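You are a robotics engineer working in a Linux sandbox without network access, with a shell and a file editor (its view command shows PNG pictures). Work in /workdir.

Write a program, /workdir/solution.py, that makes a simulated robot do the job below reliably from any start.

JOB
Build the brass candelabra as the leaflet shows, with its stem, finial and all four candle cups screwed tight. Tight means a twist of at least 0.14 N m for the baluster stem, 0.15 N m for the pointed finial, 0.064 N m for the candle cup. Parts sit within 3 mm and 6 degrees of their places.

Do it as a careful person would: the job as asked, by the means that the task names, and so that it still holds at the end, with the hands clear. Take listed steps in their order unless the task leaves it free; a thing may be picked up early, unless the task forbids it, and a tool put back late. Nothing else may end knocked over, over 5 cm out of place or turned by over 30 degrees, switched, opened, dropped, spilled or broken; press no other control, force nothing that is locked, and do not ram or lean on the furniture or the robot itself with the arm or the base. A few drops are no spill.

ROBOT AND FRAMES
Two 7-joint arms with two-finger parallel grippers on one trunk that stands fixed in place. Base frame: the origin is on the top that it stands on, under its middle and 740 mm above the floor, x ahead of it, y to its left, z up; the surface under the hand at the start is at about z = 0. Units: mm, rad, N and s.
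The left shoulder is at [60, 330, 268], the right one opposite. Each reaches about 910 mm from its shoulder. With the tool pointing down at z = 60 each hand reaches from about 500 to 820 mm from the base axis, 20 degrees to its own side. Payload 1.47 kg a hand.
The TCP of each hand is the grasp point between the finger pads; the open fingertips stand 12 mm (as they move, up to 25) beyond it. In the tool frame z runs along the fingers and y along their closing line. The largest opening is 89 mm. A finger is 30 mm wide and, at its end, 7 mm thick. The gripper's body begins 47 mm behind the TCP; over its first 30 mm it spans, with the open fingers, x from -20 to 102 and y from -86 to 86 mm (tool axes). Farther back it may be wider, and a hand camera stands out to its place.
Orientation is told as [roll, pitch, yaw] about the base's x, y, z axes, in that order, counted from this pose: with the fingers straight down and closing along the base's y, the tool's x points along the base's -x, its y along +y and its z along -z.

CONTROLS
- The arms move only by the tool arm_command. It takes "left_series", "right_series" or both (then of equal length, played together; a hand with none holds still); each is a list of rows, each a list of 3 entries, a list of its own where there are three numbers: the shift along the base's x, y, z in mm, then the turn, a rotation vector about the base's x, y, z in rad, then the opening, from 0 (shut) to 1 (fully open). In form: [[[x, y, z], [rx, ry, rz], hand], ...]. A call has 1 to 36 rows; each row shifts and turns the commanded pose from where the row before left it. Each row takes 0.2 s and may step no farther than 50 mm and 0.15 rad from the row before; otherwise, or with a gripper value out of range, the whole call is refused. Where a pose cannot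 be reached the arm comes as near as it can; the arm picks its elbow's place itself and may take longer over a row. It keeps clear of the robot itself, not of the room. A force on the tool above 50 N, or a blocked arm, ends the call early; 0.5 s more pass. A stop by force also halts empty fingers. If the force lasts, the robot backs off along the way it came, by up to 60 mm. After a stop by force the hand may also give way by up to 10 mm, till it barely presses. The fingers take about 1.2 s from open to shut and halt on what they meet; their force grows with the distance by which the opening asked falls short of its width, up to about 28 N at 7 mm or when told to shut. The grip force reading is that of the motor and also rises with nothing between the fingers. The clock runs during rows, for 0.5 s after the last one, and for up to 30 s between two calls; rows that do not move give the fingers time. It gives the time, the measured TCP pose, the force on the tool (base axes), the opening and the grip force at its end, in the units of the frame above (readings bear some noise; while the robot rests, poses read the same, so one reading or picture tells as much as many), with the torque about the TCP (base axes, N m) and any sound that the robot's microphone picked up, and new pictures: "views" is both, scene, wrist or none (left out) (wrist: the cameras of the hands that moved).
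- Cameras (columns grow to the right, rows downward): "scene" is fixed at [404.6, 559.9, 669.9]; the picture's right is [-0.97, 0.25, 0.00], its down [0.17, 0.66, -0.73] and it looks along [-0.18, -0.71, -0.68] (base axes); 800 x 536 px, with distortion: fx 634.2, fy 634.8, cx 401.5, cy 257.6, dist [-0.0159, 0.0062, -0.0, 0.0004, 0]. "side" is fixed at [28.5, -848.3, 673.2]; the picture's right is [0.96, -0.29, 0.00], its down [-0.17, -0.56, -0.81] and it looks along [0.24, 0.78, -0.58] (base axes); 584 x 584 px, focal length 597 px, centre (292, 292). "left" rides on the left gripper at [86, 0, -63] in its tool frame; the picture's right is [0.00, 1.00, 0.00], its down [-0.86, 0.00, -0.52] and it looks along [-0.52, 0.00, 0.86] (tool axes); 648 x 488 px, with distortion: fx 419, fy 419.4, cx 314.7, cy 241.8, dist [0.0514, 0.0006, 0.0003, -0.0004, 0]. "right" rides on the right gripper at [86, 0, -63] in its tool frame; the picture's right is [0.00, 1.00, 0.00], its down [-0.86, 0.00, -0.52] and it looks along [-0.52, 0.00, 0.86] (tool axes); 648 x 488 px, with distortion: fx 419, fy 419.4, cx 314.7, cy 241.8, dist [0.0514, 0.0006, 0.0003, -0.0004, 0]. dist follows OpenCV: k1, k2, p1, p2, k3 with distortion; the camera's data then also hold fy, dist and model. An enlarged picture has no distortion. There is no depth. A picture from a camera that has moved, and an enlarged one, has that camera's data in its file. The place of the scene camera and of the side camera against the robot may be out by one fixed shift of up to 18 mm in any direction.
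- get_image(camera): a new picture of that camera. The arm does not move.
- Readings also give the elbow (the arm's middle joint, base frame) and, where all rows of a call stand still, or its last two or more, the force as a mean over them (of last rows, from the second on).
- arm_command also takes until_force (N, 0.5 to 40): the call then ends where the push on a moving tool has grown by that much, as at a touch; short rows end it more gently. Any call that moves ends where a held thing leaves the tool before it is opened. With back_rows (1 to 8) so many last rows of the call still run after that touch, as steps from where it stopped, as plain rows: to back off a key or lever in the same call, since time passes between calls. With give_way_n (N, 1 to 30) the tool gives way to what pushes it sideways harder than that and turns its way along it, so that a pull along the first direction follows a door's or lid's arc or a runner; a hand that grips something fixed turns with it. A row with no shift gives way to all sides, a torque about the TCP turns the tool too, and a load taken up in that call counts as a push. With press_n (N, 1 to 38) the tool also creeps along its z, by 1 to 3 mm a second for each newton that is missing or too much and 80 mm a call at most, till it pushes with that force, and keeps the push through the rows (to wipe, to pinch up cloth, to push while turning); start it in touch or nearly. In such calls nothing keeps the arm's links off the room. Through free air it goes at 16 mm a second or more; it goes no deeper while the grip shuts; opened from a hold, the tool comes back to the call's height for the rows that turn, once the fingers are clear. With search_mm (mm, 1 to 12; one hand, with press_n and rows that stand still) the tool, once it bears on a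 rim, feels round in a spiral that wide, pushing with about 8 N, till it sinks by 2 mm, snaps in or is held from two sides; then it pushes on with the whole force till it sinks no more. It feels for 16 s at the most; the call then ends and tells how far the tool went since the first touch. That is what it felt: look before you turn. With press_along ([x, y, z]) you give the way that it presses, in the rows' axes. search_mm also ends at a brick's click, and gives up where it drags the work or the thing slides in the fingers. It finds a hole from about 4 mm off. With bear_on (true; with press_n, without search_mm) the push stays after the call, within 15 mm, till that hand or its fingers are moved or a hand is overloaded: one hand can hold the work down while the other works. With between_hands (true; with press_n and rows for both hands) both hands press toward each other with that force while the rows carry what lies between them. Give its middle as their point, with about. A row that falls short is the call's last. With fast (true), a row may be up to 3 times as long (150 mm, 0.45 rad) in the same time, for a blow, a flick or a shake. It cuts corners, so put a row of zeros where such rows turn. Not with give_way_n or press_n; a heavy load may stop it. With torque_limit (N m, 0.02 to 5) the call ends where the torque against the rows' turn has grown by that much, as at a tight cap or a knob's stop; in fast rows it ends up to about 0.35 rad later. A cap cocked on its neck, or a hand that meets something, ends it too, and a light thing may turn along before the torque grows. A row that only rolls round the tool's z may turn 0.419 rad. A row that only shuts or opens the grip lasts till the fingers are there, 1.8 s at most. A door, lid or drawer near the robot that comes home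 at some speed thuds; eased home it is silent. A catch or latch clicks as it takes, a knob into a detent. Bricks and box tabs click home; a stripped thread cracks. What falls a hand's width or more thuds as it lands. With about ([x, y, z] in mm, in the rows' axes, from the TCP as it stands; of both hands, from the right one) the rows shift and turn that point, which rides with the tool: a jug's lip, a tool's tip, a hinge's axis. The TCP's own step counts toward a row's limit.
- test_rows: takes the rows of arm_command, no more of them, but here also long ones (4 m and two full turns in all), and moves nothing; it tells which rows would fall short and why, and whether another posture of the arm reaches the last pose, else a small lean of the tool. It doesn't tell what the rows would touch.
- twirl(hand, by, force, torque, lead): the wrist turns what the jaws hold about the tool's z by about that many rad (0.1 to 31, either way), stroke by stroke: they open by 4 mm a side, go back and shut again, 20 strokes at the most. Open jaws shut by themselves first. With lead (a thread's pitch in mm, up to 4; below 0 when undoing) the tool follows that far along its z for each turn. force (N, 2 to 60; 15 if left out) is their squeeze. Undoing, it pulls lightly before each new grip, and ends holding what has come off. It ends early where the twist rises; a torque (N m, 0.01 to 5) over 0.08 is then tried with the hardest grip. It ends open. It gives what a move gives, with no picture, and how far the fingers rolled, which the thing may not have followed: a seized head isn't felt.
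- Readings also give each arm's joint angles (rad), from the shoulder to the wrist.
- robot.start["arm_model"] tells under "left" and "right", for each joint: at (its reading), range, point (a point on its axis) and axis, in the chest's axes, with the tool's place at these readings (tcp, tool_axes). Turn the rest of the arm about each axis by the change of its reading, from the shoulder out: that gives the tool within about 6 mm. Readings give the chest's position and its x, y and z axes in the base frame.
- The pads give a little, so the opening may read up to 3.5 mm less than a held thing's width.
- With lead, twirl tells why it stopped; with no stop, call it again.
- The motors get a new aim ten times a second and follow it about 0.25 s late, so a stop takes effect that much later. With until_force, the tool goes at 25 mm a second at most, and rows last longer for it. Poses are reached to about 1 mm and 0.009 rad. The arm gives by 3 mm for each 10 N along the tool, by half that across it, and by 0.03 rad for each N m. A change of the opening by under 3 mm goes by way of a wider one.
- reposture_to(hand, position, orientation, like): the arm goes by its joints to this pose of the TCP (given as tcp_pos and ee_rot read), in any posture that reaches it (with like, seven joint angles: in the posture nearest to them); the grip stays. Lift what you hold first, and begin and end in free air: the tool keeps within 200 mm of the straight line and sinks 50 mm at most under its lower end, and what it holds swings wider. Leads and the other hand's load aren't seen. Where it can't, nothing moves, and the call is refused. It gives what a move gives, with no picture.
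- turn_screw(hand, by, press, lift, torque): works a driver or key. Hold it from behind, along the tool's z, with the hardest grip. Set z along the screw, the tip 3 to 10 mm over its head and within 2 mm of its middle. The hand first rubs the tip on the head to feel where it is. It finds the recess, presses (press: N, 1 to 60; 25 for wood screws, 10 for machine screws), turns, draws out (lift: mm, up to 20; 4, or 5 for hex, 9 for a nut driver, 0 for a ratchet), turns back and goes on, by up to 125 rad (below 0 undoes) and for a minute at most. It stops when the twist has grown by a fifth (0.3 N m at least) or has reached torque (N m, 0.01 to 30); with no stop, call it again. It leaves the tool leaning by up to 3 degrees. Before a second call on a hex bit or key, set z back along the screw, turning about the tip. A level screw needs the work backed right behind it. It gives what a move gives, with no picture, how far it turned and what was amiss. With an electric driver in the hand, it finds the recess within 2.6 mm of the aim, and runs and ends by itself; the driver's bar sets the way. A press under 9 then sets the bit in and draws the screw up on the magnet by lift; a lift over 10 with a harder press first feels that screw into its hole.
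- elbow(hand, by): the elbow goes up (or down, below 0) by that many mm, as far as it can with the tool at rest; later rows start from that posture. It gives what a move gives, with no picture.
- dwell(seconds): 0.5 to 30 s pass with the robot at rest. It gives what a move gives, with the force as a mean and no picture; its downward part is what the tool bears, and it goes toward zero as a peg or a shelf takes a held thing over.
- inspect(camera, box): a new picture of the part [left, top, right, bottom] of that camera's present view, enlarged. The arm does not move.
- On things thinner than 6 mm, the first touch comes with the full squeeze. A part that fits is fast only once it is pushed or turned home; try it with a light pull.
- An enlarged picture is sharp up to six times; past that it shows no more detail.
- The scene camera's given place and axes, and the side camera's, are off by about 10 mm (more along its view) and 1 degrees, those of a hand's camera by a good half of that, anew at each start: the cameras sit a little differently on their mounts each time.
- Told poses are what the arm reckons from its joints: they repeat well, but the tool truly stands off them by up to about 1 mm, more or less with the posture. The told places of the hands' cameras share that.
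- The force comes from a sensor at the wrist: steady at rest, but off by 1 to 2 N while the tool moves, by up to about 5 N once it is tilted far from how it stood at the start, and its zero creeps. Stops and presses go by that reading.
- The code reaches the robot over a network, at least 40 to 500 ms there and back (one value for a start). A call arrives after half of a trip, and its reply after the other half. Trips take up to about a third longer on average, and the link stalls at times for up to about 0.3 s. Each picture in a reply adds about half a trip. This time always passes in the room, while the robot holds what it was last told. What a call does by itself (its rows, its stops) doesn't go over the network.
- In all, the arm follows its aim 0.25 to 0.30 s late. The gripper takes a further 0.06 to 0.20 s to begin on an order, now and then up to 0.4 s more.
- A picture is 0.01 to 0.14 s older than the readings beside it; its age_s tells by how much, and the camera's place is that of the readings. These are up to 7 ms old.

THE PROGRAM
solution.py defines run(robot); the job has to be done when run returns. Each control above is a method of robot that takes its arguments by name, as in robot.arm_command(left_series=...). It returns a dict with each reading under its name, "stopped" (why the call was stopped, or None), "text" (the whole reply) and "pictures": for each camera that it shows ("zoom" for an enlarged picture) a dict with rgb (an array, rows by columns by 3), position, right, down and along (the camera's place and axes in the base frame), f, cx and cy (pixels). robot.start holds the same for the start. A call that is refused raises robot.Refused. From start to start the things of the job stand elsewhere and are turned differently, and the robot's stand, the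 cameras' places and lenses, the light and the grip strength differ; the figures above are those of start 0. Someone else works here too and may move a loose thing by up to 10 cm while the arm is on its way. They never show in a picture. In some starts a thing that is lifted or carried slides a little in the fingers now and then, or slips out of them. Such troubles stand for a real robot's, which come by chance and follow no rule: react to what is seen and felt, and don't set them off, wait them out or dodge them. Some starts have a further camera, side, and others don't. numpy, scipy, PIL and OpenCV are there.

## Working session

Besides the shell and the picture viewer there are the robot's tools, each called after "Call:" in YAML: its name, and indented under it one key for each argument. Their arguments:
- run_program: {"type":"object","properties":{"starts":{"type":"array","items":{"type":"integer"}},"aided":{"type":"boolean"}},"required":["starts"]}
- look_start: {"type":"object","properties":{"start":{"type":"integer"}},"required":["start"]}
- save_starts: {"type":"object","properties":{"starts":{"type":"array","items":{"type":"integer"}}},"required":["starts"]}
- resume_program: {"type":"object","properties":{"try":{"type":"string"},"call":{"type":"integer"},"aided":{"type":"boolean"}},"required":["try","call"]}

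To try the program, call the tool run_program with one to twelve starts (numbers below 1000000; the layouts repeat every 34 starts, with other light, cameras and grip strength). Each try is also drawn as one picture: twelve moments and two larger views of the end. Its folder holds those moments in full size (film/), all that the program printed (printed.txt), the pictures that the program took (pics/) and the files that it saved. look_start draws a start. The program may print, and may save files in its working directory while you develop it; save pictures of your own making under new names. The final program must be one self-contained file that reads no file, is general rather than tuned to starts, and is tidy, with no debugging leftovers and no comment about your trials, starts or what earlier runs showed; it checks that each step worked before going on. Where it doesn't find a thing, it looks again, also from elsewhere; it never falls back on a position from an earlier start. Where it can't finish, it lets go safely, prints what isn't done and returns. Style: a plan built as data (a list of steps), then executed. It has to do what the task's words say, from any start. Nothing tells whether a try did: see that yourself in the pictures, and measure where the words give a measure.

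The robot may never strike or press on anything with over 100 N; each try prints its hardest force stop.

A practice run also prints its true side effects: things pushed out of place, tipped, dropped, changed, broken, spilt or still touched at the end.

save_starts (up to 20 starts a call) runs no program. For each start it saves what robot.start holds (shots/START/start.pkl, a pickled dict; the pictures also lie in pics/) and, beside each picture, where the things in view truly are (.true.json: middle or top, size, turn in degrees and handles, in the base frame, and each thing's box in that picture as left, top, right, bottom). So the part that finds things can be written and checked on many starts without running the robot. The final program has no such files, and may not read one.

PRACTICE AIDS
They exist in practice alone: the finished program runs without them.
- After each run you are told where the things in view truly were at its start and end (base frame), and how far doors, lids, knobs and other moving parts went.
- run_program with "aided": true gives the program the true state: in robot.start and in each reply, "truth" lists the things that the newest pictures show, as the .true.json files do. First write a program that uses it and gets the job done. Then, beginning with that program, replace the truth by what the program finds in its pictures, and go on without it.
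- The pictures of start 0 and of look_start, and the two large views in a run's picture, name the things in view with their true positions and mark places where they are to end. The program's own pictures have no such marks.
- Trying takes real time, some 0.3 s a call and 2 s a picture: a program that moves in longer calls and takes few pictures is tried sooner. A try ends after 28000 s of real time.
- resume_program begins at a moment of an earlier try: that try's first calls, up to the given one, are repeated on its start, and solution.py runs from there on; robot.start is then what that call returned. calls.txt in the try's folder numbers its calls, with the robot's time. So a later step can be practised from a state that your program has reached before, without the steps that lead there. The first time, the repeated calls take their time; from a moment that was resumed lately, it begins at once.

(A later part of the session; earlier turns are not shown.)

```bash
cd /workdir && cat src/i_plan.py src/c_kin.py
```

```text
# ---------------------------------------------------------------- planning grasps and routes

SAFE_HEIGHT = 330.0
STEPS_ROUND = np.arange(24) * np.pi / 12


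@dataclass(frozen=True)
class Pinch:
    """Where the pads may close on a part: across the axis through a point, the fingertips reaching `depth` past it."""
    point: tuple
    width: float
    depth: float
    cost: float = 0.0
    use: str = "fit"  # "pass" serves to hand the part over or to move it, "move" only to move it
    spare: float = 1.0  # how much of the depth may be given up to keep the fingers off the table
    axis: tuple = (0, 0, 1)
    closing: tuple = None  # the line along which the pads close, unless the part is round there
    play: float = 0.0  # how far that line may be turned about the axis
    offset: tuple = (0, 0, 0)  # from the point to the middle of the pads
    aside: float = 0.0  # how far below the middle of leaning pads the point lies

    def from_above(self):
        return tool_down(self.point + (fingertip(self.width) - self.depth) * Z, 0)


FLANKS, SLOPE, COLLAR = (0, 1, 0), (0.68, 0, -0.73), (ARM_REACH, 0, 44.5)
PINCHES = {
    "foot": [Pinch((0, 0, 42), 7.6, 6.5), Pinch((0, 0, 43), 7.6, 4, 2, aside=9)],
    "stem": [Pinch((0, 0, 104), 26, 26), Pinch((0, 0, 42), 29.6, 9, 3), Pinch((0, 0, 44), 29.6, 6, 1, "move", aside=5)],
    "hub": [Pinch((0, 0, 9), 55.8, 5), Pinch((0, 0, 12), 55.8, 5, 2, aside=7)],
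    "finial": [Pinch((0, 0, 41), 23.6, 10, spare=4), Pinch((0, 0, 41), 23.6, 6, 1), Pinch((0, 0, 41), 23.6, 5, 1, "move", aside=7)],
    "pan": [Pinch((0, 0, 9), 47.5, 7), Pinch((0, 0, 9), 47.5, 3.5, 2), Pinch((0, 0, 9), 47.5, 4, 3, aside=7),
            Pinch((0, 0, 6), 47.5, 2, 3, "pass")],
    "cup": [Pinch((0, 0, 33), 28, 13), Pinch((0, 0, 30), 27, 8, 1, spare=2), Pinch((0, 0, 30), 27, 6, 1, "move", aside=5),
            Pinch((0, 0, 22), 27, 5, 2, "move", aside=-5)],
    "arm": [Pinch((24, 0, 26), 8.6, 7.5, closing=FLANKS), Pinch((21, 0, 28.5), 8.6, 3.5, 1.5, closing=FLANKS),
            Pinch((10, 0, 27), 11, 7, 1, "move", closing=FLANKS),
            Pinch((0, 0, 7), 8, 3.5, 0, "pass", 3, closing=(1, 0, 0), offset=(0, 0, -12)),
            Pinch(COLLAR, 20, 7, 1.5, "pass", 4, closing=(1, 0, 0), play=0.8),
            Pinch(COLLAR, 20, 7, 2, "pass", 4, closing=(1, 0, 0), play=0.8, aside=8),
            Pinch((32, 0, 18), 9, 5, 2, "move", 2.5, axis=SLOPE), Pinch((32, 0, 18), 9, 3.5, 3, "move", 2, axis=SLOPE, aside=10),
            Pinch((0, 0, 16), 31.8, 3.5, 3, "move", 3.2, axis=FLANKS, closing=(0, 0, 1), offset=(-8, 0, 0))],
}
RACK_PLATE = 6.0  # what a part lies on may be so high without showing on the map


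@dataclass(frozen=True, eq=False)
class Grasp:
    tool: np.ndarray  # the tool's pose in the part's frame
    pinch: Pinch
    cost: float = 0.0

    @property
    def gap(self):
        """The opening with which the fingers come and go."""
        return self.pinch.width + (11 if self.pinch.width < 15 else 14)


def box_distances(frame, gap, points):
    """The distance of each point from the fingers (first row) and from the rest of the gripper; negative within."""
    local = np.float32(apply(inverse(frame), points))
    local[:, 1] = np.abs(local[:, 1])
    boxes = gripper_boxes(gap)[:, :, None]
    distances = np.maximum(boxes[:, 0] - local, local - boxes[:, 1]).max(2)
    return np.array([distances[:2].min(0), distances[2:].min(0)])


def backed_off(tool, by):
    return shifted(tool, -by * tool[:3, 2])


def excess_depth(tool, gap, floor=0.0):
    """How far a tool has to back off for its fingers to stay clear of the floor."""
    return max(0, floor + 1.2 - lowest_points(tool, gap)[0]) / max(-tool[2, 2], 0.1)


def grasps_of(part):
    """Every grasp on a part in which only the pads meet it; on a part that lies, one of them comes straight from above."""
    grasps, up, lies, skin = [], part.frame[2, :3], np.sin(part.tilt) > 0.3, part.skin
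    for pinch in PINCHES[part.kind]:
        axis = unit(np.array(pinch.axis, float))
        first = np.array(pinch.closing, float) if pinch.closing else unit(np.cross(axis, up)) if lies else Y
        tipped = np.arctan2(np.cross(axis, up) @ first, axis @ up) if lies else 0.0
        floor = np.clip(skin[apart(skin, apply(part.frame, np.array(pinch.point))) < 30, 2].min() - 1, 0, RACK_PLATE)
        sides = [side for side in STEPS_ROUND if not pinch.closing or abs(np.sin(side)) < np.sin(pinch.play + 0.01)]
        for side, lean in itertools.product(sides, STEPS_ROUND):
            closing = turn(axis * side) @ first
            along = turn(closing * (lean + tipped * (1 if closing @ first > 0 else -1))) @ -axis
            if along @ up > -0.45:
                continue
            across = np.cross(closing, along)
            tcp = (pinch.point - along * (fingertip(pinch.width) - pinch.depth)
                   + across * (across @ pinch.offset + pinch.aside * np.sign(across @ up)))
            grasp = Grasp(pose(tcp, np.c_[across, closing, along]), pinch)
            back = excess_depth(part.frame @ grasp.tool, grasp.gap, floor)
            hides_peg = part.kind == "arm" and pinch.use == "fit" and across @ X > 0
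            grasp = Grasp(backed_off(grasp.tool, back), pinch, pinch.cost + 0.4 * back + 1.2 * hides_peg)
            if back < pinch.spare and box_distances(grasp.tool, grasp.gap, part.shape.skin).min() > 1.5:
                grasps.append(grasp)
    return grasps


def only(condition):
    """A cost that rules out whatever does not meet the condition."""
    return np.where(condition, 0.0, np.inf)


def lean_of(tools):
    return np.arccos(np.clip(-tools[..., 2, 2], -1, 1))


def lean_cost(tools):
    """An upright tool is best; of a leaning one, the camera should be on top."""
    return 1.5 * lean_of(tools) + 1.5 * lean_of(tools) ** 2 + 2 * np.maximum(0, -tools[..., 2, 0])


@dataclass
class Goal:
    """Where a part is to go: any of some poses, each with a cost."""
    frames: list
    rate: Callable  # gives for a grasp what each of the tool's poses there costs besides
    costs: np.ndarray = 0.0
    depth: float = 0.0  # how far the part goes down over a stud or into a hole
    lean_weight: float = 0.6

    def tool_costs(self, grasp):
        ends = np.array(self.frames) @ grasp.tool
        return self.costs + self.rate(grasp, ends) + self.lean_weight * lean_cost(ends)


@dataclass
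class Route:
    """The way down to a tool pose: from a gate in free air, by a pose to look from."""
    hand: Hand
    gate: np.ndarray
    hover: np.ndarray
    end: np.ndarray
    joints: np.ndarray  # at the gate
    cost: float
    goal: np.ndarray = None  # the part's pose at the end


@dataclass
class Transfer:
    part: Part
    grasp: Grasp
    fetch: Route
    bring: Route
    cost: float


def guarded_axes(hand):
    """Upright axes that the robot keeps an arm away from (place, lowest and highest point): its posts and its other shoulder.

    With each, the room needed by the balls of the forearm and the wrist, by the gripper and by the camera.
    """
    posts = [(place, 0, 268, [108] * 6 + [135, 0, 0]) if place[1] else (place, 0, 330, [90] * 7 + [0, 0]) for place in POSTS]
    return posts + [((135, -330 * hand.outward), 268, 400, [105] * 7 + [116, 90])]


class Planner:
    """Rates tool poses and routes among the ground and some solids (sets of points)."""

    def __init__(self, ground, solids, dead_ends, misses, reach):
        self.dead_ends, self.misses, self.reach = dead_ends, misses, reach
        ring = np.c_[np.cos(STEPS_ROUND), np.sin(STEPS_ROUND)]
        self.posts = cKDTree(np.concatenate([np.insert(place + radius * ring, 2, z, 1) for place, radius in POSTS.items()
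                                             for z in range(10, 330, 12)]))
        self.hard = cKDTree(np.concatenate(solids + [[-1e3 * X]]))
        self.soft = cKDTree(ground.points)
        self.room = cKDTree(np.concatenate(solids + [ground.points]))

    def crowding(self, frame, gap, load=None):
        """The cost of having the gripper (with the points of a load) at a pose; infinite where it would hit a part or the table."""
        fingers, body = lowest_points(frame, gap)
        if fingers < 0.6 or body < 12:
            return np.inf
        cost = 0.0
        for tree, hit in ((self.hard, np.inf), (self.posts, np.inf), (self.soft, 2.5)):
            near = tree.data[tree.query_ball_point(apply(frame, np.array([15, 0, -100])), 175)]
            if len(near):
                margins = box_distances(frame, gap, near) - np.array([[1.0], [5.0]])
                worst = margins.min()
                cost += 2 * max(0, 1 - max(worst, 0) / 8) ** 2 + (hit * (0.5 + np.sum(margins < -1) / 8) if worst < 0 else 0)
            if load is not None and tree is not self.posts and tree.query(apply(frame, load), distance_upper_bound=5)[0].min() < 5:
                cost += 2.5 * hit
        return cost

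    def misgivings(self, tool):
        """The cost of a grasp for being like those that have failed."""
        return sum(1 + 2.5 * (abs(tool[:3, 1] @ miss[:3, 1]) > 0.9) for miss in self.misses if length((tool - miss)[:3, 3]) < 20)

    def posture_costs(self, hand, joints):
        """The cost of each posture: its strain, and how near the links come to the table, the things on it and the robot."""
        links = hand.chain.links(joints)
        room = np.minimum(self.room.query(links[:, :-2], distance_upper_bound=100)[0], links[:, :-2, 2]).min(1)
        cost = hand.chain.strain(joints) + only(room > 58) + np.maximum(0, 85 - room) / 10
        for place, low, high, needed in guarded_axes(hand):
            heights = links[:, 3:, 2]
            spare = (np.hypot(apart(links[:, 3:], place), heights - np.clip(heights, low, high)) - needed).min(1)
            cost += only(spare > 0) + np.maximum(0, 18 - spare) / 6
        return cost + only((cost < 50) & (apart(links[:, -2], hand.chain.shoulder) < self.reach))

    def postures(self, hand, frames):
        """The best posture for each tool pose, and its cost."""
        frames = np.array(frames)
        joints, reached = hand.chain.solve_anew(frames)
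        costs = np.full(reached.shape, np.inf)
        if reached.any():
            costs[reached] = self.posture_costs(hand, joints[reached])
        best, costs = joints[np.arange(len(frames)), costs.argmin(1)], costs.min(1)
        for side, end in self.dead_ends:
            near = (np.linalg.norm((frames - end)[:, :3, 3], axis=1) < 40) & (side == hand.side)
            costs += near * 1.0 + only(~near | ((frames * end)[:, :3, :3].sum((1, 2)) < 1 + 2 * np.cos(0.32)))
        return best, costs

    def follow(self, hand, start, end, joints, gap, load=None):
        """The posture after a straight move and the move's worst cost."""
        frames = between(start, end, int(max(length((end - start)[:3, 3]) / 30, angle(start[:3, 0], end[:3, 0]) / 0.3)) + 1)
        postures = []
        for frame in frames:
            solved, reached = hand.chain.solve(frame[None], joints[None], steps=8)
            if not reached[0] or np.abs(solved[0] - joints).max() > 0.8:
                return joints, np.inf
            joints = solved[0]
            postures.append(joints)
        return joints, self.posture_costs(hand, np.array(postures)).max() + max(self.crowding(frame, gap, load) for frame in frames)

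    def route(self, hand, end, joints, gap, backs, load=None):
        """The first clear way out from a tool pose, backing off by one of the given shifts and then rising; or None."""
        for back in backs:
            hover = shifted(end, back)
            at_hover, cost = self.follow(hand, end, hover, joints, gap)
            if np.isinf(cost) or np.isinf(self.crowding(hover, gap, load)):
                continue
            rise, inward = max(SAFE_HEIGHT - hover[2, 3], 1), unit((hand.chain.shoulder - hover[:3, 3]) * [1, 1, 0])
            for shift in (rise * Z, rise * Z - 0.5 * rise * end[:3, 2] * [1, 1, 0], rise * Z + 0.5 * rise * inward, rise * Z - 0.5 * rise * inward):
                at_gate, more = self.follow(hand, hover, shifted(hover, shift), at_hover, gap, load)
                if more < cost + 4:
                    return Route(hand, shifted(hover, shift), hover, end, at_gate, max(cost, more))
        return None

    def bring(self, hand, part, grasp, goal):
        """The cheapest route that brings a part, held with this grasp, down onto the goal; or None."""
        ends, load = np.array(goal.frames) @ grasp.tool, apply(inverse(grasp.tool), part.shape.skin[:150])
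        (joints, strains), extras = self.postures(hand, ends), goal.tool_costs(grasp)
        best, tries = None, 0
        for i in np.argsort(strains + extras):
            if np.isinf(strains[i] + extras[i]) or tries > 5 or (best and strains[i] + extras[i] > best.cost - 0.5):
                break
            crowding = self.crowding(ends[i], grasp.gap)
            if np.isfinite(crowding):
                tries += 1
                route = self.route(hand, ends[i], joints[i], grasp.gap, [(goal.depth + up) * Z for up in (55, 85, 30)], load)
                if route:
                    route.cost, route.goal = max(route.cost, strains[i] + crowding) + extras[i], goal.frames[i]
                    best = route if not best or route.cost < best.cost else best
        return best

    def transfer(self, hands, part, goal, onward=None):
        """The cheapest way to take a part to a goal, or None; onward is the planner for the way from the pick on."""
        picks = []
        for grasp in grasps_of(part):
            tool, at_goal = part.frame @ grasp.tool, goal.tool_costs(grasp).min()
            picks.append((grasp.cost + lean_cost(tool) + self.misgivings(tool) + at_goal, at_goal, grasp))
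        picks = sorted((pick for pick in picks if np.isfinite(pick[0])), key=lambda pick: pick[0])
        queue, best, order = [], None, itertools.count()
        for _ in range(40):
            while picks and (not queue or picks[0][0] < queue[0][0]):
                batch, picks = picks[:48], picks[48:]
                batch = [(cost + self.crowding(part.frame @ grasp.tool, grasp.gap), at_goal, grasp) for cost, at_goal, grasp in batch]
                batch = [pick for pick in batch if np.isfinite(pick[0])]
                for hand in hands if batch else ():
                    postures = self.postures(hand, [part.frame @ grasp.tool for _, _, grasp in batch])
                    for (cost, at_goal, grasp), joints, strain in zip(batch, *postures):
                        if np.isfinite(strain):
                            heapq.heappush(queue, (cost + strain, next(order), strain, at_goal, hand, grasp, joints))
            if not queue or (best and queue[0][0] > best.cost - 1):
                break
            cost, _, strain, at_goal, hand, grasp, joints = heapq.heappop(queue)
            end, load = part.frame @ grasp.tool, apply(inverse(grasp.tool), part.shape.skin[:150])
            fetch = self.route(hand, end, joints, grasp.gap, [-back * end[:3, 2] for back in (130, 190, 80)], load)
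            bring = fetch and (onward or self).bring(hand, part, grasp, goal)
            if bring:
                cost += 0.5 * max(0, fetch.cost - strain) + bring.cost - at_goal
                best = Transfer(part, grasp, fetch, bring, cost) if not best or cost < best.cost else best
            if fetch and part.kind != "arm" and not (bring and part.kind == "hub"):
                queue = sorted(entry for entry in queue if entry[4] is not hand or entry[5].pinch is not grasp.pinch
                               or np.abs(entry[5].tool[2, :3] - grasp.tool[2, :3]).max() > 0.01)
        return best

# ---------------------------------------------------------------- kinematics

class Chain:
    """Forward and inverse kinematics of one arm, for many poses at once."""

    def __init__(self, start, side):
        model, chest = start["arm_model"][side], np.array(start["chest position"])
        self.at, self.limits = np.array(model["at"]), np.array(model["range"]).T
        self.points, self.axes = np.array(model["point"]) + chest, unit(np.array(model["axis"]))
        self.tool = pose(np.array(model["tcp"]) + chest, nearest_rotation(np.array(model["tool_axes"]).T))
        self.cross = np.array([np.cross(np.eye(3), axis) for axis in self.axes])
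        self.shoulder = self.points[0]

    def forward(self, joints):
        """Tool poses, and the point and axis of every joint."""
        count = len(joints)
        rotation, origin = np.tile(np.eye(3), (count, 1, 1)), np.zeros((count, 3))
        points, axes = np.empty((count, 7, 3)), np.empty((count, 7, 3))
        for i, cross in enumerate(self.cross):
            points[:, i], axes[:, i] = rotation @ self.points[i] + origin, rotation @ self.axes[i]
            by = (joints[:, i] - self.at[i])[:, None, None]
            rotation = rotation @ (np.eye(3) + np.sin(by) * cross + (1 - np.cos(by)) * (cross @ cross))
            origin = points[:, i] - rotation @ self.points[i]
        frames = np.tile(np.eye(4), (count, 1, 1))
        frames[:, :3, :3], frames[:, :3, 3] = rotation, origin
        return frames @ self.tool, points, axes

    def solve(self, frames, seeds, steps=20):
        """Newton's method from the seeds, whose third joint is kept; gives the joints and whether each pose was reached."""
        joints = np.array(seeds, float)
        for _ in range(steps):
            tools, points, axes = self.forward(joints)
            error = np.c_[(frames[:, :3, 3] - tools[:, :3, 3]) / 300,
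                          rotation_vector(frames[:, :3, :3] @ tools[:, :3, :3].transpose(0, 2, 1))]
            jacobian = np.concatenate([np.cross(axes, tools[:, None, :3, 3] - points) / 300, axes], 2)
            jacobian[:, 2] = 0
            if np.abs(error).max() < 1e-3:
                break
            normal = jacobian.transpose(0, 2, 1) @ jacobian + 2e-4 * np.eye(6)
            change = (jacobian @ np.linalg.solve(normal, error[..., None]))[..., 0]
            joints += change / np.maximum(1, np.abs(change).max(1, keepdims=True) / 0.5)
            joints[:, 0::2] = (joints[:, 0::2] + np.pi) % (2 * np.pi) - np.pi
        inside = ((joints > self.limits[0] + 0.06) & (joints < self.limits[1] - 0.06)).all(1)
        return joints, inside & (np.abs(error).max(1) < 2e-3)

    def strain(self, joints):
        """How awkward postures are: the plain one has the elbow up and the wrist bent, but not turned."""
        margin = np.minimum(joints - self.limits[0], self.limits[1] - joints)
        return (0.6 * np.abs(joints[:, 2]) + 0.5 * np.abs(joints[:, 4]) + 3 * np.maximum(0, np.abs(joints[:, 4]) - 2)
                + 4 * np.maximum(0, 0.4 - joints[:, 5]) + 50 * (joints[:, 5] < 0.1)
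                + 4 * np.maximum(0, 0.35 - margin).sum(1) + np.maximum(0, joints[:, 3] - 2.6))

    def solve_anew(self, frames):
        """Several postures for each pose, from seeds with the elbow and the wrist set differently, and which of them reach it."""
        wrists = frames[:, :3, 3] - 220 * frames[:, :3, 2] - self.shoulder
        seeds = np.tile([[-0.7 * elbow, 0, elbow, 1.3, wrist, bend, 0.0] for elbow, wrist, bend in
                         ((0, 0, 1.2), (0, 1.5, 1), (0, -1.5, 1), (0.7, 0, 1.2), (-0.7, 0, 1.2))], (len(frames), 1, 1))
        seeds[..., 0] += self.axes[0, 2] * np.arctan2(wrists[:, 1], wrists[:, 0])[:, None]
        frames, seeds, shape = np.repeat(frames, seeds.shape[1], 0), seeds.reshape(-1, 7), seeds.shape
        tools, _, axes = self.forward(seeds)
        seeds[:, 6] = np.arctan2((np.cross(tools[:, :3, 0], frames[:, :3, 0]) * axes[:, 6]).sum(1), (tools * frames)[:, :3, 0].sum(1))
        joints, reached = self.solve(frames, seeds)
        return joints.reshape(shape), reached.reshape(shape[:2])

    def posture(self, frame):
        """The least awkward posture that reaches a pose."""
        joints, reached = self.solve_anew(frame[None])
        return joints[0, np.argmin(self.strain(joints[0]) + 100 * ~reached[0])]

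    def links(self, joints):
        """For each posture, the centres of balls that fill the arm's links from the elbow on, then the gripper and its camera."""
        tools, points, axes = self.forward(joints)
        forearm = axes[:, 4] * np.sign(((points[:, 3] - points[:, 4]) * axes[:, 4]).sum(1))[:, None]
        corners = [points[:, 2], points[:, 3], points[:, 4] + 260 * forearm, points[:, 4], points[:, 6]]
        balls = [a + share * (b - a) for (a, b), count in zip(itertools.pairwise(corners), (1, 2, 5, 2))
                 for share in np.arange(1, count + 1) / count]
        return np.stack(balls + [tools[:, :3] @ point for point in ((0, 0, -110, 1), (86, 0, -80, 1))], 1)
```

```bash
cd /workdir && cat src/j_bench.py
```

```text
# ---------------------------------------------------------------- the bench: what lies where, and getting about

STATIONS = (((230, 120), (480, 120), (500, 400), (300, 430)),
            ((250, 0), (420, 30), (560, 280), (420, 520), (230, 560), (280, 250)))
FOUND = 0.15  # the share of a part's edges that have to be seen where it is taken to be


class Bench:
    """The two hands, and what they have found on the table."""

    def __init__(self, robot):
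        self.robot, self.hands = robot, [Hand(robot, "left"), Hand(robot, "right")]
        self.parts, self.ground, self.site = [], None, None
        self.dead_ends, self.misses = [], []  # tool poses that a hand could not get to, and those of grasps that failed
        self.surveys, self.stale = 0, True

    def loose(self, kind=None):
        return [part for part in self.parts if not part.mounted and kind in (None, part.kind)]

    def mounted(self, kind=None):
        return [part for part in self.parts if part.mounted and kind in (None, part.kind)]

    def other(self, hand):
        return self.hands[hand is self.hands[0]]

    def planner(self, without=None, grippers=()):
        solids = [part.skin for part in self.parts if part is not without] + list(grippers)
        return Planner(self.ground, solids, self.dead_ends, self.misses, HEAVY_REACH if without and without.kind == HEAVY else np.inf)

    def giver(self, spacing=5, boxes=slice(None)):
        """The points of a gripper that holds a part out, if there is one."""
        return [hand.surface(spacing, boxes) for hand in self.hands if hand.presents]

    def rise(self, hand):
        """Takes the hand up into free air, the way it came."""
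        places = hand.way_out or [np.r_[hand.tool[:2, 3], SAFE_HEIGHT - 15]]
        frames, hand.way_out = [pose(place, hand.tool[:3, :3]) for place in places if place[2] > hand.tool[2, 3] + 3], []
        if frames:
            hand.move(*frames)

    def over(self, hand, heading, reach, height):
        return tool_down(hand.chain.shoulder * [1, 1, 0] + turn(heading * Z) @ X * reach + height * Z, heading + np.pi)

    def park(self, hand):
        if not hand.parked:
            self.rise(hand)
            hand.parked = self.swing(hand, self.over(hand, 1.6 * hand.outward, 560, 420))

    def swing(self, hand, frame, joints=None):
        """Goes through free air to a pose, by a higher way where the direct one is not clear; tells whether it arrived."""
        joints = hand.chain.posture(frame) if joints is None else joints
        if self.swing_is_clear(hand, joints) and hand.swing(frame, joints):
            return True
        for position in (hand.tool[:3, 3], frame[:3, 3]):
            high = self.over(hand, bearing(position - hand.chain.shoulder), 400, 450)
            if not hand.swing(high, hand.chain.posture(high)) and hand.can_move(high):
                hand.move(high)
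        return hand.swing(frame, joints) or (hand.tool[2, 3] > 400 and hand.can_move(frame) and hand.move(frame))

    def swing_is_clear(self, hand, joints):
        if self.ground is None:
            return True
        frames = hand.chain.forward(np.linspace(hand.joints, joints, 14)[1:-1])[0]
        planner, load = self.planner(hand.held), apply(hand.hold, hand.held.shape.skin[:150]) if hand.held else None
        return all(planner.crowding(frame, float(hand.gap), load) < 0.5 for frame in frames)

    def travel(self, hand, frame, joints=None):
        if not self.other(hand).presents:
            self.park(self.other(hand))
        self.rise(hand)
        return self.swing(hand, frame, joints)

    def enter(self, route):
        """Goes to a route's gate and on to its hover; tells whether the arm can get to its end."""
        hand = route.hand
        if not self.travel(hand, route.gate, route.joints) or not hand.can_move(route.hover, route.end):
            self.dead_ends.append((hand.side, route.end))
            return False
        hand.way_out = [route.hover[:3, 3], route.gate[:3, 3]]
        hand.go(route.hover, settle=1)
        return True

    def make_room(self):
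        """Brings the hands up, the left one to its own side."""
        for hand in self.hands:
            hand.move(shifted(hand.tool, max(350 - hand.tool[2, 3], 0) * Z))
        self.hands[0].move(tool_down((400, max(250, self.hands[0].tool[1, 3]), 350), 0))

    def orbit(self, hand, place, slant=np.pi / 4):
        """Four pictures from above a place, a quarter turn apart."""
        if not self.travel(hand, tool_down((*place, SAFE_HEIGHT - 10), bearing(place - hand.chain.shoulder[:2]) + slant)):
            return []
        way, views = 1 if hand.roll_room(1) > hand.roll_room(-1) else -1, []
        for by in (0, 1, 1, 1):
            hand.roll(way * by * np.pi / 2)
            views.append(hand.view())
        return views

    def survey(self, stations):
        views = []
        for hand in sorted(self.hands, key=lambda hand: hand.parked):
            hand.set_gap(FULL_GAP)
            own = []
            for x, y in stations:
                own += self.orbit(hand, np.array([x, y * hand.outward]), np.pi / 4 + 0.25 * (self.surveys % 3 == 2))
            if hand.lens.beside_fingers is None:
                learn_table_tint(hand.lens, own)
                calibrate(hand.lens, own)
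            views += own
        self.surveys += 1
        return views

    def take_stock(self):
        """Finds every part that is not yet on the candelabra, and what else stands on the table."""
        views, mounted = [], self.mounted()
        wanted = {kind: count - len(self.mounted(kind)) for kind, count in COUNTS.items()}
        for stations in STATIONS:
            views += self.survey(stations)
            if mounted:
                self.find_candelabra(views)
            self.parts = mounted + find_parts(views, wanted, mounted)
            if len(self.parts) == sum(COUNTS.values()):
                break
        self.ground, self.stale = Ground(views, self.parts), False
        keep(self, views)  # DEV

    def find_candelabra(self, views):
        """Follows the candelabra, should it have been pushed or turned."""
        foot = self.mounted("foot")[0]
        seen = self.refit(foot, views_of(foot, views), (3, 3, 1, 0.1, 0.1, 0.1), play=0.6)
        seen = seen if seen.support > FOUND else next(iter(find_parts(views, {"foot": 1})), foot)
        self.move_candelabra((seen.frame - foot.frame)[:3, 3] * [1, 1, 0])
        marks = self.mounted("arm") or self.mounted("hub")

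        def seen_turned(by):
            fits = []
            for part in marks[:2]:
                guess = Part(part.kind, turned(part.frame, by * Z, foot.centre))
                fits.append(fit(part.shape, guess.frame, views_of(guess, views)[:4], (2, 2, 1, 0.1, 0.1, 2), reach=(4, 2), play=0.6))
            more = np.mean([rotation_vector(frame[:3, :3] @ part.frame[:3, :3].T)[2] for (frame, _), part in zip(fits, marks)])
            return sum(support for _, support in fits) - 0.02 * abs(by), more

        if marks:
            self.move_candelabra(by=max(map(seen_turned, np.arange(-10, 11) * 0.075))[1])

    def move_candelabra(self, shift=np.zeros(3), by=0.0):
        centre = self.mounted("foot")[0].centre
        for part in self.mounted():
            part.frame = shifted(turned(part.frame, by * Z, centre), shift)
        self.site = (centre + shift)[:2]

    def shot(self, hand, point, radius):
        """An enlarged picture, with what the hands put in its way."""
        view = hand.view(point, radius)
        view.screens = np.concatenate([hand.surface(1.5, slice(2))] + self.giver(1.5, slice(4)))
        view.load = apply(hand.held.frame, hand.held.shape.points) if hand.held else np.zeros((0, 3))
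        return view

    def look(self, hand, point, radius):
        """Two enlarged pictures of a place, from either side of a roll of the tool; the last from where the hand stands."""
        home, planner = hand.tool, self.planner(hand.held, self.giver())
        load = apply(hand.hold, hand.held.shape.skin[:150]) if hand.held else None
        for by in sorted((1.55, -1.55, 0.9, -0.9), key=lambda by: (-abs(by), -hand.roll_room(np.sign(by)))):
            sweep = [home @ pose(rotation=turn(Z * by * share)) for share in (0.25, 0.5, 0.75, 1)]
            sight = apply(inverse(sweep[-1] @ CAMERA_ON_TOOL), point)
            if (hand.roll_room(np.sign(by)) > abs(by) + 0.1 and (np.abs(sight[:2]) < sight[2] * np.array([0.6, 0.45])).all()
                    and max(planner.crowding(frame, float(hand.gap), load) for frame in sweep) < 2 and hand.can_move(sweep[-1])):
                hand.roll(by)
                first = self.shot(hand, point, radius)
                hand.roll(-by)
                break
        else:
            hand.move(shifted(home, 50 * Z), settle=1)
            first = self.shot(hand, point, radius)
            hand.move(home, settle=1)
        return [first, self.shot(hand, point, radius)]

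    def refit(self, part, views, slack, **options):
        """The part as the views show it, with an eye to what hides it."""
        near = [apply(other.frame, other.shape.points) for other in self.parts
                if all(other is not hand.held for hand in self.hands) and other is not part and length(other.centre - part.centre) < 130]
        screened = [copy.copy(view) for view in views]
        for view in screened:
            view.screens = np.concatenate([view.screens, view.load, *near])
        seen = best_fit(part.kind, part.frame, screened, slack, **options)
        record(part, seen, screened)  # DEV
        return seen

    def locate(self, hand, part):
        """Looks closely at a loose part and corrects its pose."""
        upright = part.kind != "arm" and part.tilt < 0.1 and not self.other(hand).presents
        views = self.look(hand, part.centre, 0.55 * part.shape.span + 14)
        slack = (4, 4, 2, 0.1, 0.1, 10) if upright else (4, 4, 3, 5, 5, 5)
        seen = self.refit(part, views, slack, reach=(8, 4, 2, 1))
        if seen.support < 2.3 * FOUND and part.kind == "pan" and part.centre[2] < 10:
            overturned = best_fit("pan", part.frame @ pose(10 * Z, turn(np.pi * X)), views, slack, reach=(8, 4, 2, 1))
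            if overturned.support > max(seen.support, FOUND):
                part.frame = overturned.frame
                raise Setback("the pan lies the other way up")
        if seen.support < FOUND:
            raise Lost(f"the {part.kind} is no longer where it was")
        rest = min((0, PEG_TOP), key=lambda z: abs(z - seen.frame[2, 3]))
        part.frame = shifted(seen.frame, (rest - seen.frame[2, 3]) * Z) if upright and abs(rest - seen.frame[2, 3]) < 3 else seen.frame
```

```bash
cd /workdir && cat src/k_handle.py
```

```text
# ---------------------------------------------------------------- picking up, carrying and setting down

MEETING_POINT = np.array([370.0, 0.0, 335.0])
CLEAR_OF_SITE = 190.0
GIVE = np.array([0.15, 0.15, 0.3])  # mm for each N


def spun(frame):
    """A pose in every turn about its own z."""
    return [frame @ pose(rotation=turn(Z * by)) for by in STEPS_ROUND]


def upended(frame, axis, own=Z):
    """The rotation of a pose, tipped the shortest way till its z, or another line of its own, lies along the axis."""
    line = frame[:3, :3] @ own
    return turn(unit(np.cross(line, axis)) * angle(line, axis)) @ frame[:3, :3]


def cramped(places):
    """The cost of working over places, for their nearness to the robot."""
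    return sum(5 * ramp((220 if post[1] else 205) - apart(places, post), 0, 50) for post in POSTS)


class Handler(Bench):
    """Moves loose parts about."""

    def pick(self, transfer):
        """Takes a part up; tells whether that could be done as planned."""
        part, grasp, hand = transfer.part, transfer.grasp, transfer.fetch.hand
        note("PICK", describe(transfer))  # DEV
        hand.opening = grasp.gap / FULL_GAP
        if not self.enter(transfer.fetch):
            return False
        planned = part.frame
        self.locate(hand, part)
        end = (part.frame if part.kind == "arm" else pose(part.frame[:3, 3], upended(planned, part.frame[:3, 2]))) @ grasp.tool
        back = excess_depth(end, grasp.gap)
        if back > 2 or np.isinf(self.planner(part, self.giver()).crowding(backed_off(end, back), grasp.gap - 2)):
            note("TOO NEAR", back)  # DEV
            return False
        self.grip(hand, part, backed_off(end, back), grasp.pinch)
        giver = self.other(hand)
        if giver.presents:
            giver.let_go(giver.pinch.width + 9)
            giver.go(backed_off(giver.tool, 80), step=20)
            giver.way_out = []
        hand.go(shifted(hand.tool, 20 * Z), step=5)
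        return True

    def grip(self, hand, part, end, pinch):
        """Goes the last of the way to a grasp, or till the fingertips touch just short of it, and shuts the fingers on the part."""
        near, rest = hand.move(backed_off(end, 35), guard=8, settle=1), hand.force
        arrived = near and (hand.move(end, step=6, guard=7) or hand.move(end, step=2, guard=7))
        if not hand.is_at(end):
            self.misses.append(end)
            raise Setback(f"the hand met something on its way to the {part.kind}")
        pressing = max(0, (rest - hand.force) @ end[:3, 2])
        if arrived and pressing < 2.5:
            hand.move(end, settle=1)
        else:
            note("TOUCH", pressing, (end - hand.tool)[:3, 3])  # DEV
            hand.command([(-(0.7 + GIVE[2] * pressing) * end[:3, 2], np.zeros(3)), Hand.STILL])
        hand.set_gap(0)
        if not (max(2.5, pinch.width - 4.5) < hand.gap < pinch.width + (3 if pinch.use == "fit" else 4.5)):
            self.misses.append(end)
            note("GAP", hand.gap)  # DEV
            hand.set_gap(max(hand.gap, pinch.width) + 12)
            raise Setback(f"the fingers did not shut on the {part.kind}")
        off = apply(inverse(end), hand.tool[:3, 3]) * [1, 0, 1]
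        hand.held, hand.hold, hand.pinch = part, shifted(inverse(end) @ part.frame, -off), pinch

    def check_grasp(self, hand):
        """Looks how the part sits in the fingers, where it may have slid or turned."""
        part, axes = hand.held, hand.tool[:3, :3]
        view = self.shot(hand, part.centre - 8 * Z, 0.5 * part.shape.span + 22)
        pivot = apply(part.frame, np.array(hand.pinch.point, float))

        def seen_from(guess, reach=(4, 2, 1)):
            return Part(part.kind, *fit(part.shape, guess, [view], (2, 0.3, 3, 0.7, 3, 1), axes, reach, play=0.2))

        seen = seen_from(part.frame)
        if seen.support < 2.3 * FOUND:
            slides = itertools.product((-10, -5, 0, 5, 10), (-12, -6, 0, 6, 12, 18, 24), (-0.45, -0.3, -0.15, 0, 0.15, 0.3, 0.45))
            rough = [seen_from(shifted(turned(part.frame, by * axes[:, 1], pivot), axes @ (x, 0, z)), (4,)) for x, z, by in slides]
            others = [seen_from(guess.frame) for guess in sorted(rough, key=lambda guess: -guess.support)[:16]]
            seen = max([seen, *others], key=lambda other: other.support * (1.25 if other is seen else 1))
        record(part, seen, [view], "hold", axes)  # DEV
        moved = (apply(seen.frame, part.shape.skin) - part.skin) @ axes * [1, 1, 0.6]
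        if seen.support > FOUND and np.linalg.norm(moved, axis=1).max() > 2:
            hand.hold, part.frame = inverse(hand.tool) @ seen.frame, seen.frame

    def grasp_of(self, hand):
        return Grasp(inverse(hand.hold), hand.pinch)

    def carry(self, hand, goal):
        """Brings the part in the hand to the hover over the goal; gives the route."""
        for _ in range(5):
            route = self.planner(hand.held).bring(hand, hand.held, self.grasp_of(hand), goal)
            if not route:
                break
            note("BRING", describe(route))  # DEV
            if self.enter(route):
                self.check_grasp(hand)
                return route
        raise Setback(f"there is no way to bring the {hand.held.kind} there")

    def rests(self, part):
        """The rotations in which a part may be set down, each with a cost; last of all, as it hangs from an upright tool."""
        rests = [(np.eye(3), 0)]
        if part.kind == "arm":
            rests += [(upended(np.eye(4), Z, unit(side * Y + 0.14 * Z)), 3) for side in (1, -1)]
        elif part.tilt > 0.3:
            rests += [(upended(part.frame, X) if part.kind == "cup" and part.tilt > 2.2 else part.frame[:3, :3], 8)]
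        return rests + [(TOOL_DOWN @ hand.hold[:3, :3], 15) for hand in self.hands if hand.held is part]

    def free_spots(self, part):
        """Flat, open places away from the site and from where a part is, with room at its top for a leaning hand if it lies."""
        places, radius = self.ground.places[::5, ::5].reshape(-1, 2), part.shape.skin[:, :2].std(0).max() * 1.7
        others = cKDTree(np.concatenate([other.skin[:, :2] for other in self.parts if other is not part] + [[(-1e3, 0)]]))
        space, room = others.query(places)[0] - radius, self.ground.at(self.ground.room, places) - radius
        costs = (cramped(places) + cramped(places - [30, 0]) + 2 * ramp(60 - space, 0, 45) + ramp(35 - room, 0, 25)
                 + 3 * ramp(170 - self.ground.at(self.ground.elbow_room, places), 0, 80) + apart(places, part.centre) / 1000
                 + 2 * ramp(CLEAR_OF_SITE + radius + 15 - apart(places, self.site), 0, 40) + 2 * ramp(places[:, 0], 480, 560)
                 + sum(0.8 * ramp(apart(places, hand.chain.shoulder), 580, 680) for hand in self.hands)
                 + sum(2 * (apart(places, miss[:3, 3]) < 70) for miss in self.misses) + (apart(places, part.centre) < 60))
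        costs[(space < 15) | (room < 8) | (apart(places, self.site) < CLEAR_OF_SITE - 25 + radius)] = 100
        frames, frame_costs = [], []
        for _ in range(4):
            best = costs.argmin()
            for rotation, extra in self.rests(part):
                lowest = (part.shape.points @ rotation[2]).min()
                resting = pose(-np.r_[(rotation @ part.shape.middle)[:2], lowest - 1.5 * (extra > 0)], rotation)
                for frame in spun(pose((*places[best], 0)))[::2]:
                    beyond = apply(frame @ resting, np.outer((70, 110, 150), Z))[:, :2]
                    tight = ramp(60 - np.minimum(others.query(beyond)[0], self.ground.at(self.ground.room, beyond)), 0, 60).sum()
                    frames.append(frame @ resting)
                    frame_costs.append(costs[best] + extra + tight * (extra > 4))
            costs[apart(places, places[best]) < 120] = 100
        may_topple = np.array([part.kind == "arm" and frame[2, 2] > 0.99 for frame in frames])
        return Goal(frames, lambda grasp, tools: only(lean_of(tools) < 1.1) + 3 * may_topple * (grasp.pinch.closing != FLANKS),
                    np.array(frame_costs))

    def lower_and_release(self, hand, frame):
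        """Sets the part in the hand down on the table, in this pose."""
        part = hand.held
        end = frame @ inverse(hand.hold)
        hand.go(shifted(end, 25 * Z), settle=1)
        hand.move(shifted(end, 5 * Z), step=4, guard=6)
        for _ in range(3):
            hand.move(shifted(end, -5 * Z), step=1.5, guard=4)
            if hand.tool[2, 3] < end[2, 3] + 2.5:
                break
        hand.let_go(hand.pinch.width + 12)
        part.frame = shifted(part.frame, -part.skin[:, 2].min() * Z)
        self.rise(hand)

    def set_down(self, hand):
        self.lower_and_release(hand, self.carry(hand, self.free_spots(hand.held)).goal)

    def troubles(self, part):
        """How often things have gone wrong with a part where it is."""
        return sum(apart(miss[:3, 3], part.centre) < part.shape.span / 2 + 5 for miss in self.misses)

    def plan_and_pick(self, part, goal, hands=None):
        """Picks a part up so that it can be brought to the goal; gives the hand, or None."""
        for _ in range(5):
            transfer = self.planner(part, self.giver()).transfer(hands or self.hands, part, goal, self.planner(part))
            if not transfer:
                break
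            if self.pick(transfer):
                return transfer.fetch.hand
        return None

    def set_aside(self, part):
        """Moves a part to a free spot; tells whether that was possible."""
        hand = self.plan_and_pick(part, self.free_spots(part)) if self.troubles(part) < 4 else None
        if hand:
            self.set_down(hand)
        return hand is not None

    def meeting(self, giver, part):
        """Where a hand holds a part out for the other one: an arm upright, by its peg or collar, or an overturned pan from below."""
        takers = [apply(pinch.from_above(), gripper_points(20, 8)) for pinch in PINCHES["arm"][:2]]

        def rate(grasp, tools):
            if giver.held is part:
                cost = 0
            elif grasp.pinch.use != "pass":
                cost = np.inf
            elif part.kind == "arm":
                deep, shallow = (all(box_distances(grasp.tool, grasp.pinch.width, points).min(1) > (4, 6.5)) for points in takers)
                cost = only(shallow) + 2 * (not deep)
            else:
                cost = only(grasp.tool[2, 2] > 0.5)
            return cost + only((tools[:, 1, 2] * giver.outward < -0.55) & (lean_of(tools) < 2.15))

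        held_out = pose(MEETING_POINT, turn(X * giver.outward * np.pi / 3 * (part.kind == "pan")))
        return Goal([frame @ pose(-part.shape.middle) for frame in spun(held_out)], rate, depth=-30, lean_weight=0.1)

    def hand_over(self, giver, goal):
        """Passes the part in a hand to the other hand; gives that one."""
        giver.go(self.carry(giver, self.meeting(giver, giver.held)).goal @ inverse(giver.hold), settle=1)
        giver.presents = True
        if not self.plan_and_pick(giver.held, goal, [self.other(giver)]):
            raise Setback("the other hand cannot take the part over")
        return self.other(giver)

    def neighbours(self, part, within):
        """The loose parts within a distance of this one, the nearest first."""
        tree = cKDTree(part.skin)
        gaps = [(tree.query(other.skin)[0].min(), other) for other in self.loose() if other is not part and other.kind != "foot"]
        return [other for gap, other in sorted(gaps, key=lambda entry: entry[0]) if gap < within]

    def uncover(self, part):
        """Sets aside what leans on a part."""
        for other in self.neighbours(part, 5):
            if other.tilt > max(part.tilt, 0.1) or other.skin[:, 2].min() > part.skin[:, 2].min() + 4:
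                self.set_aside(other)

    def ways(self, part, goal):
        """The first moves by which a part may get to the goal, cheapest first: their costs, what follows, and the transfers."""
        planner, ways = self.planner(part), []
        if transfer := planner.transfer(self.hands, part, goal):
            ways.append((transfer.cost, "fit", transfer))
        if not ways or ways[0][0] > 6:
            if transfer := planner.transfer(self.hands, part, self.free_spots(part)):
                ways.append((transfer.cost + (4 if part.kind == "arm" else 3), "set down", transfer))
            for giver in self.hands if part.kind == "arm" or (part.kind == "pan" and part.tilt > 2) else ():
                if transfer := planner.transfer([giver], part, self.meeting(giver, part)):
                    at_meeting = self.planner(part, [apply(transfer.bring.end, gripper_points(transfer.grasp.pinch.width, 5))])
                    if onward := at_meeting.transfer([self.other(giver)], Part(part.kind, transfer.bring.goal), goal, planner):
                        extra = -8 if part.kind == "pan" else -1 if part.tilt > 0.6 else 4
                        ways.append((transfer.cost + onward.cost + extra, "hand over", transfer))
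        return sorted(ways, key=lambda way: way[0])

    def take(self, part, goal):
        """Gets a part into a hand, by a grasp that suits the goal; gives the hand."""
        self.uncover(part)
        relays = 0
        for _ in range(14):
            ways = [way for way in self.ways(part, goal) if relays < 3 or way[1] != "set down"]
            if (not ways or ways[0][0] > 16) and any(self.set_aside(other) for other in self.neighbours(part, 40)):
                continue
            if not ways:
                break
            _, sequel, transfer = ways[0]
            hand = transfer.fetch.hand
            if self.pick(transfer):
                if sequel != "set down":
                    return hand if sequel == "fit" else self.hand_over(hand, goal)
                self.set_down(hand)
                relays += 1
        self.misses.append(pose(part.centre))
        raise Setback(f"there is no way to take the {part.kind} there")
```

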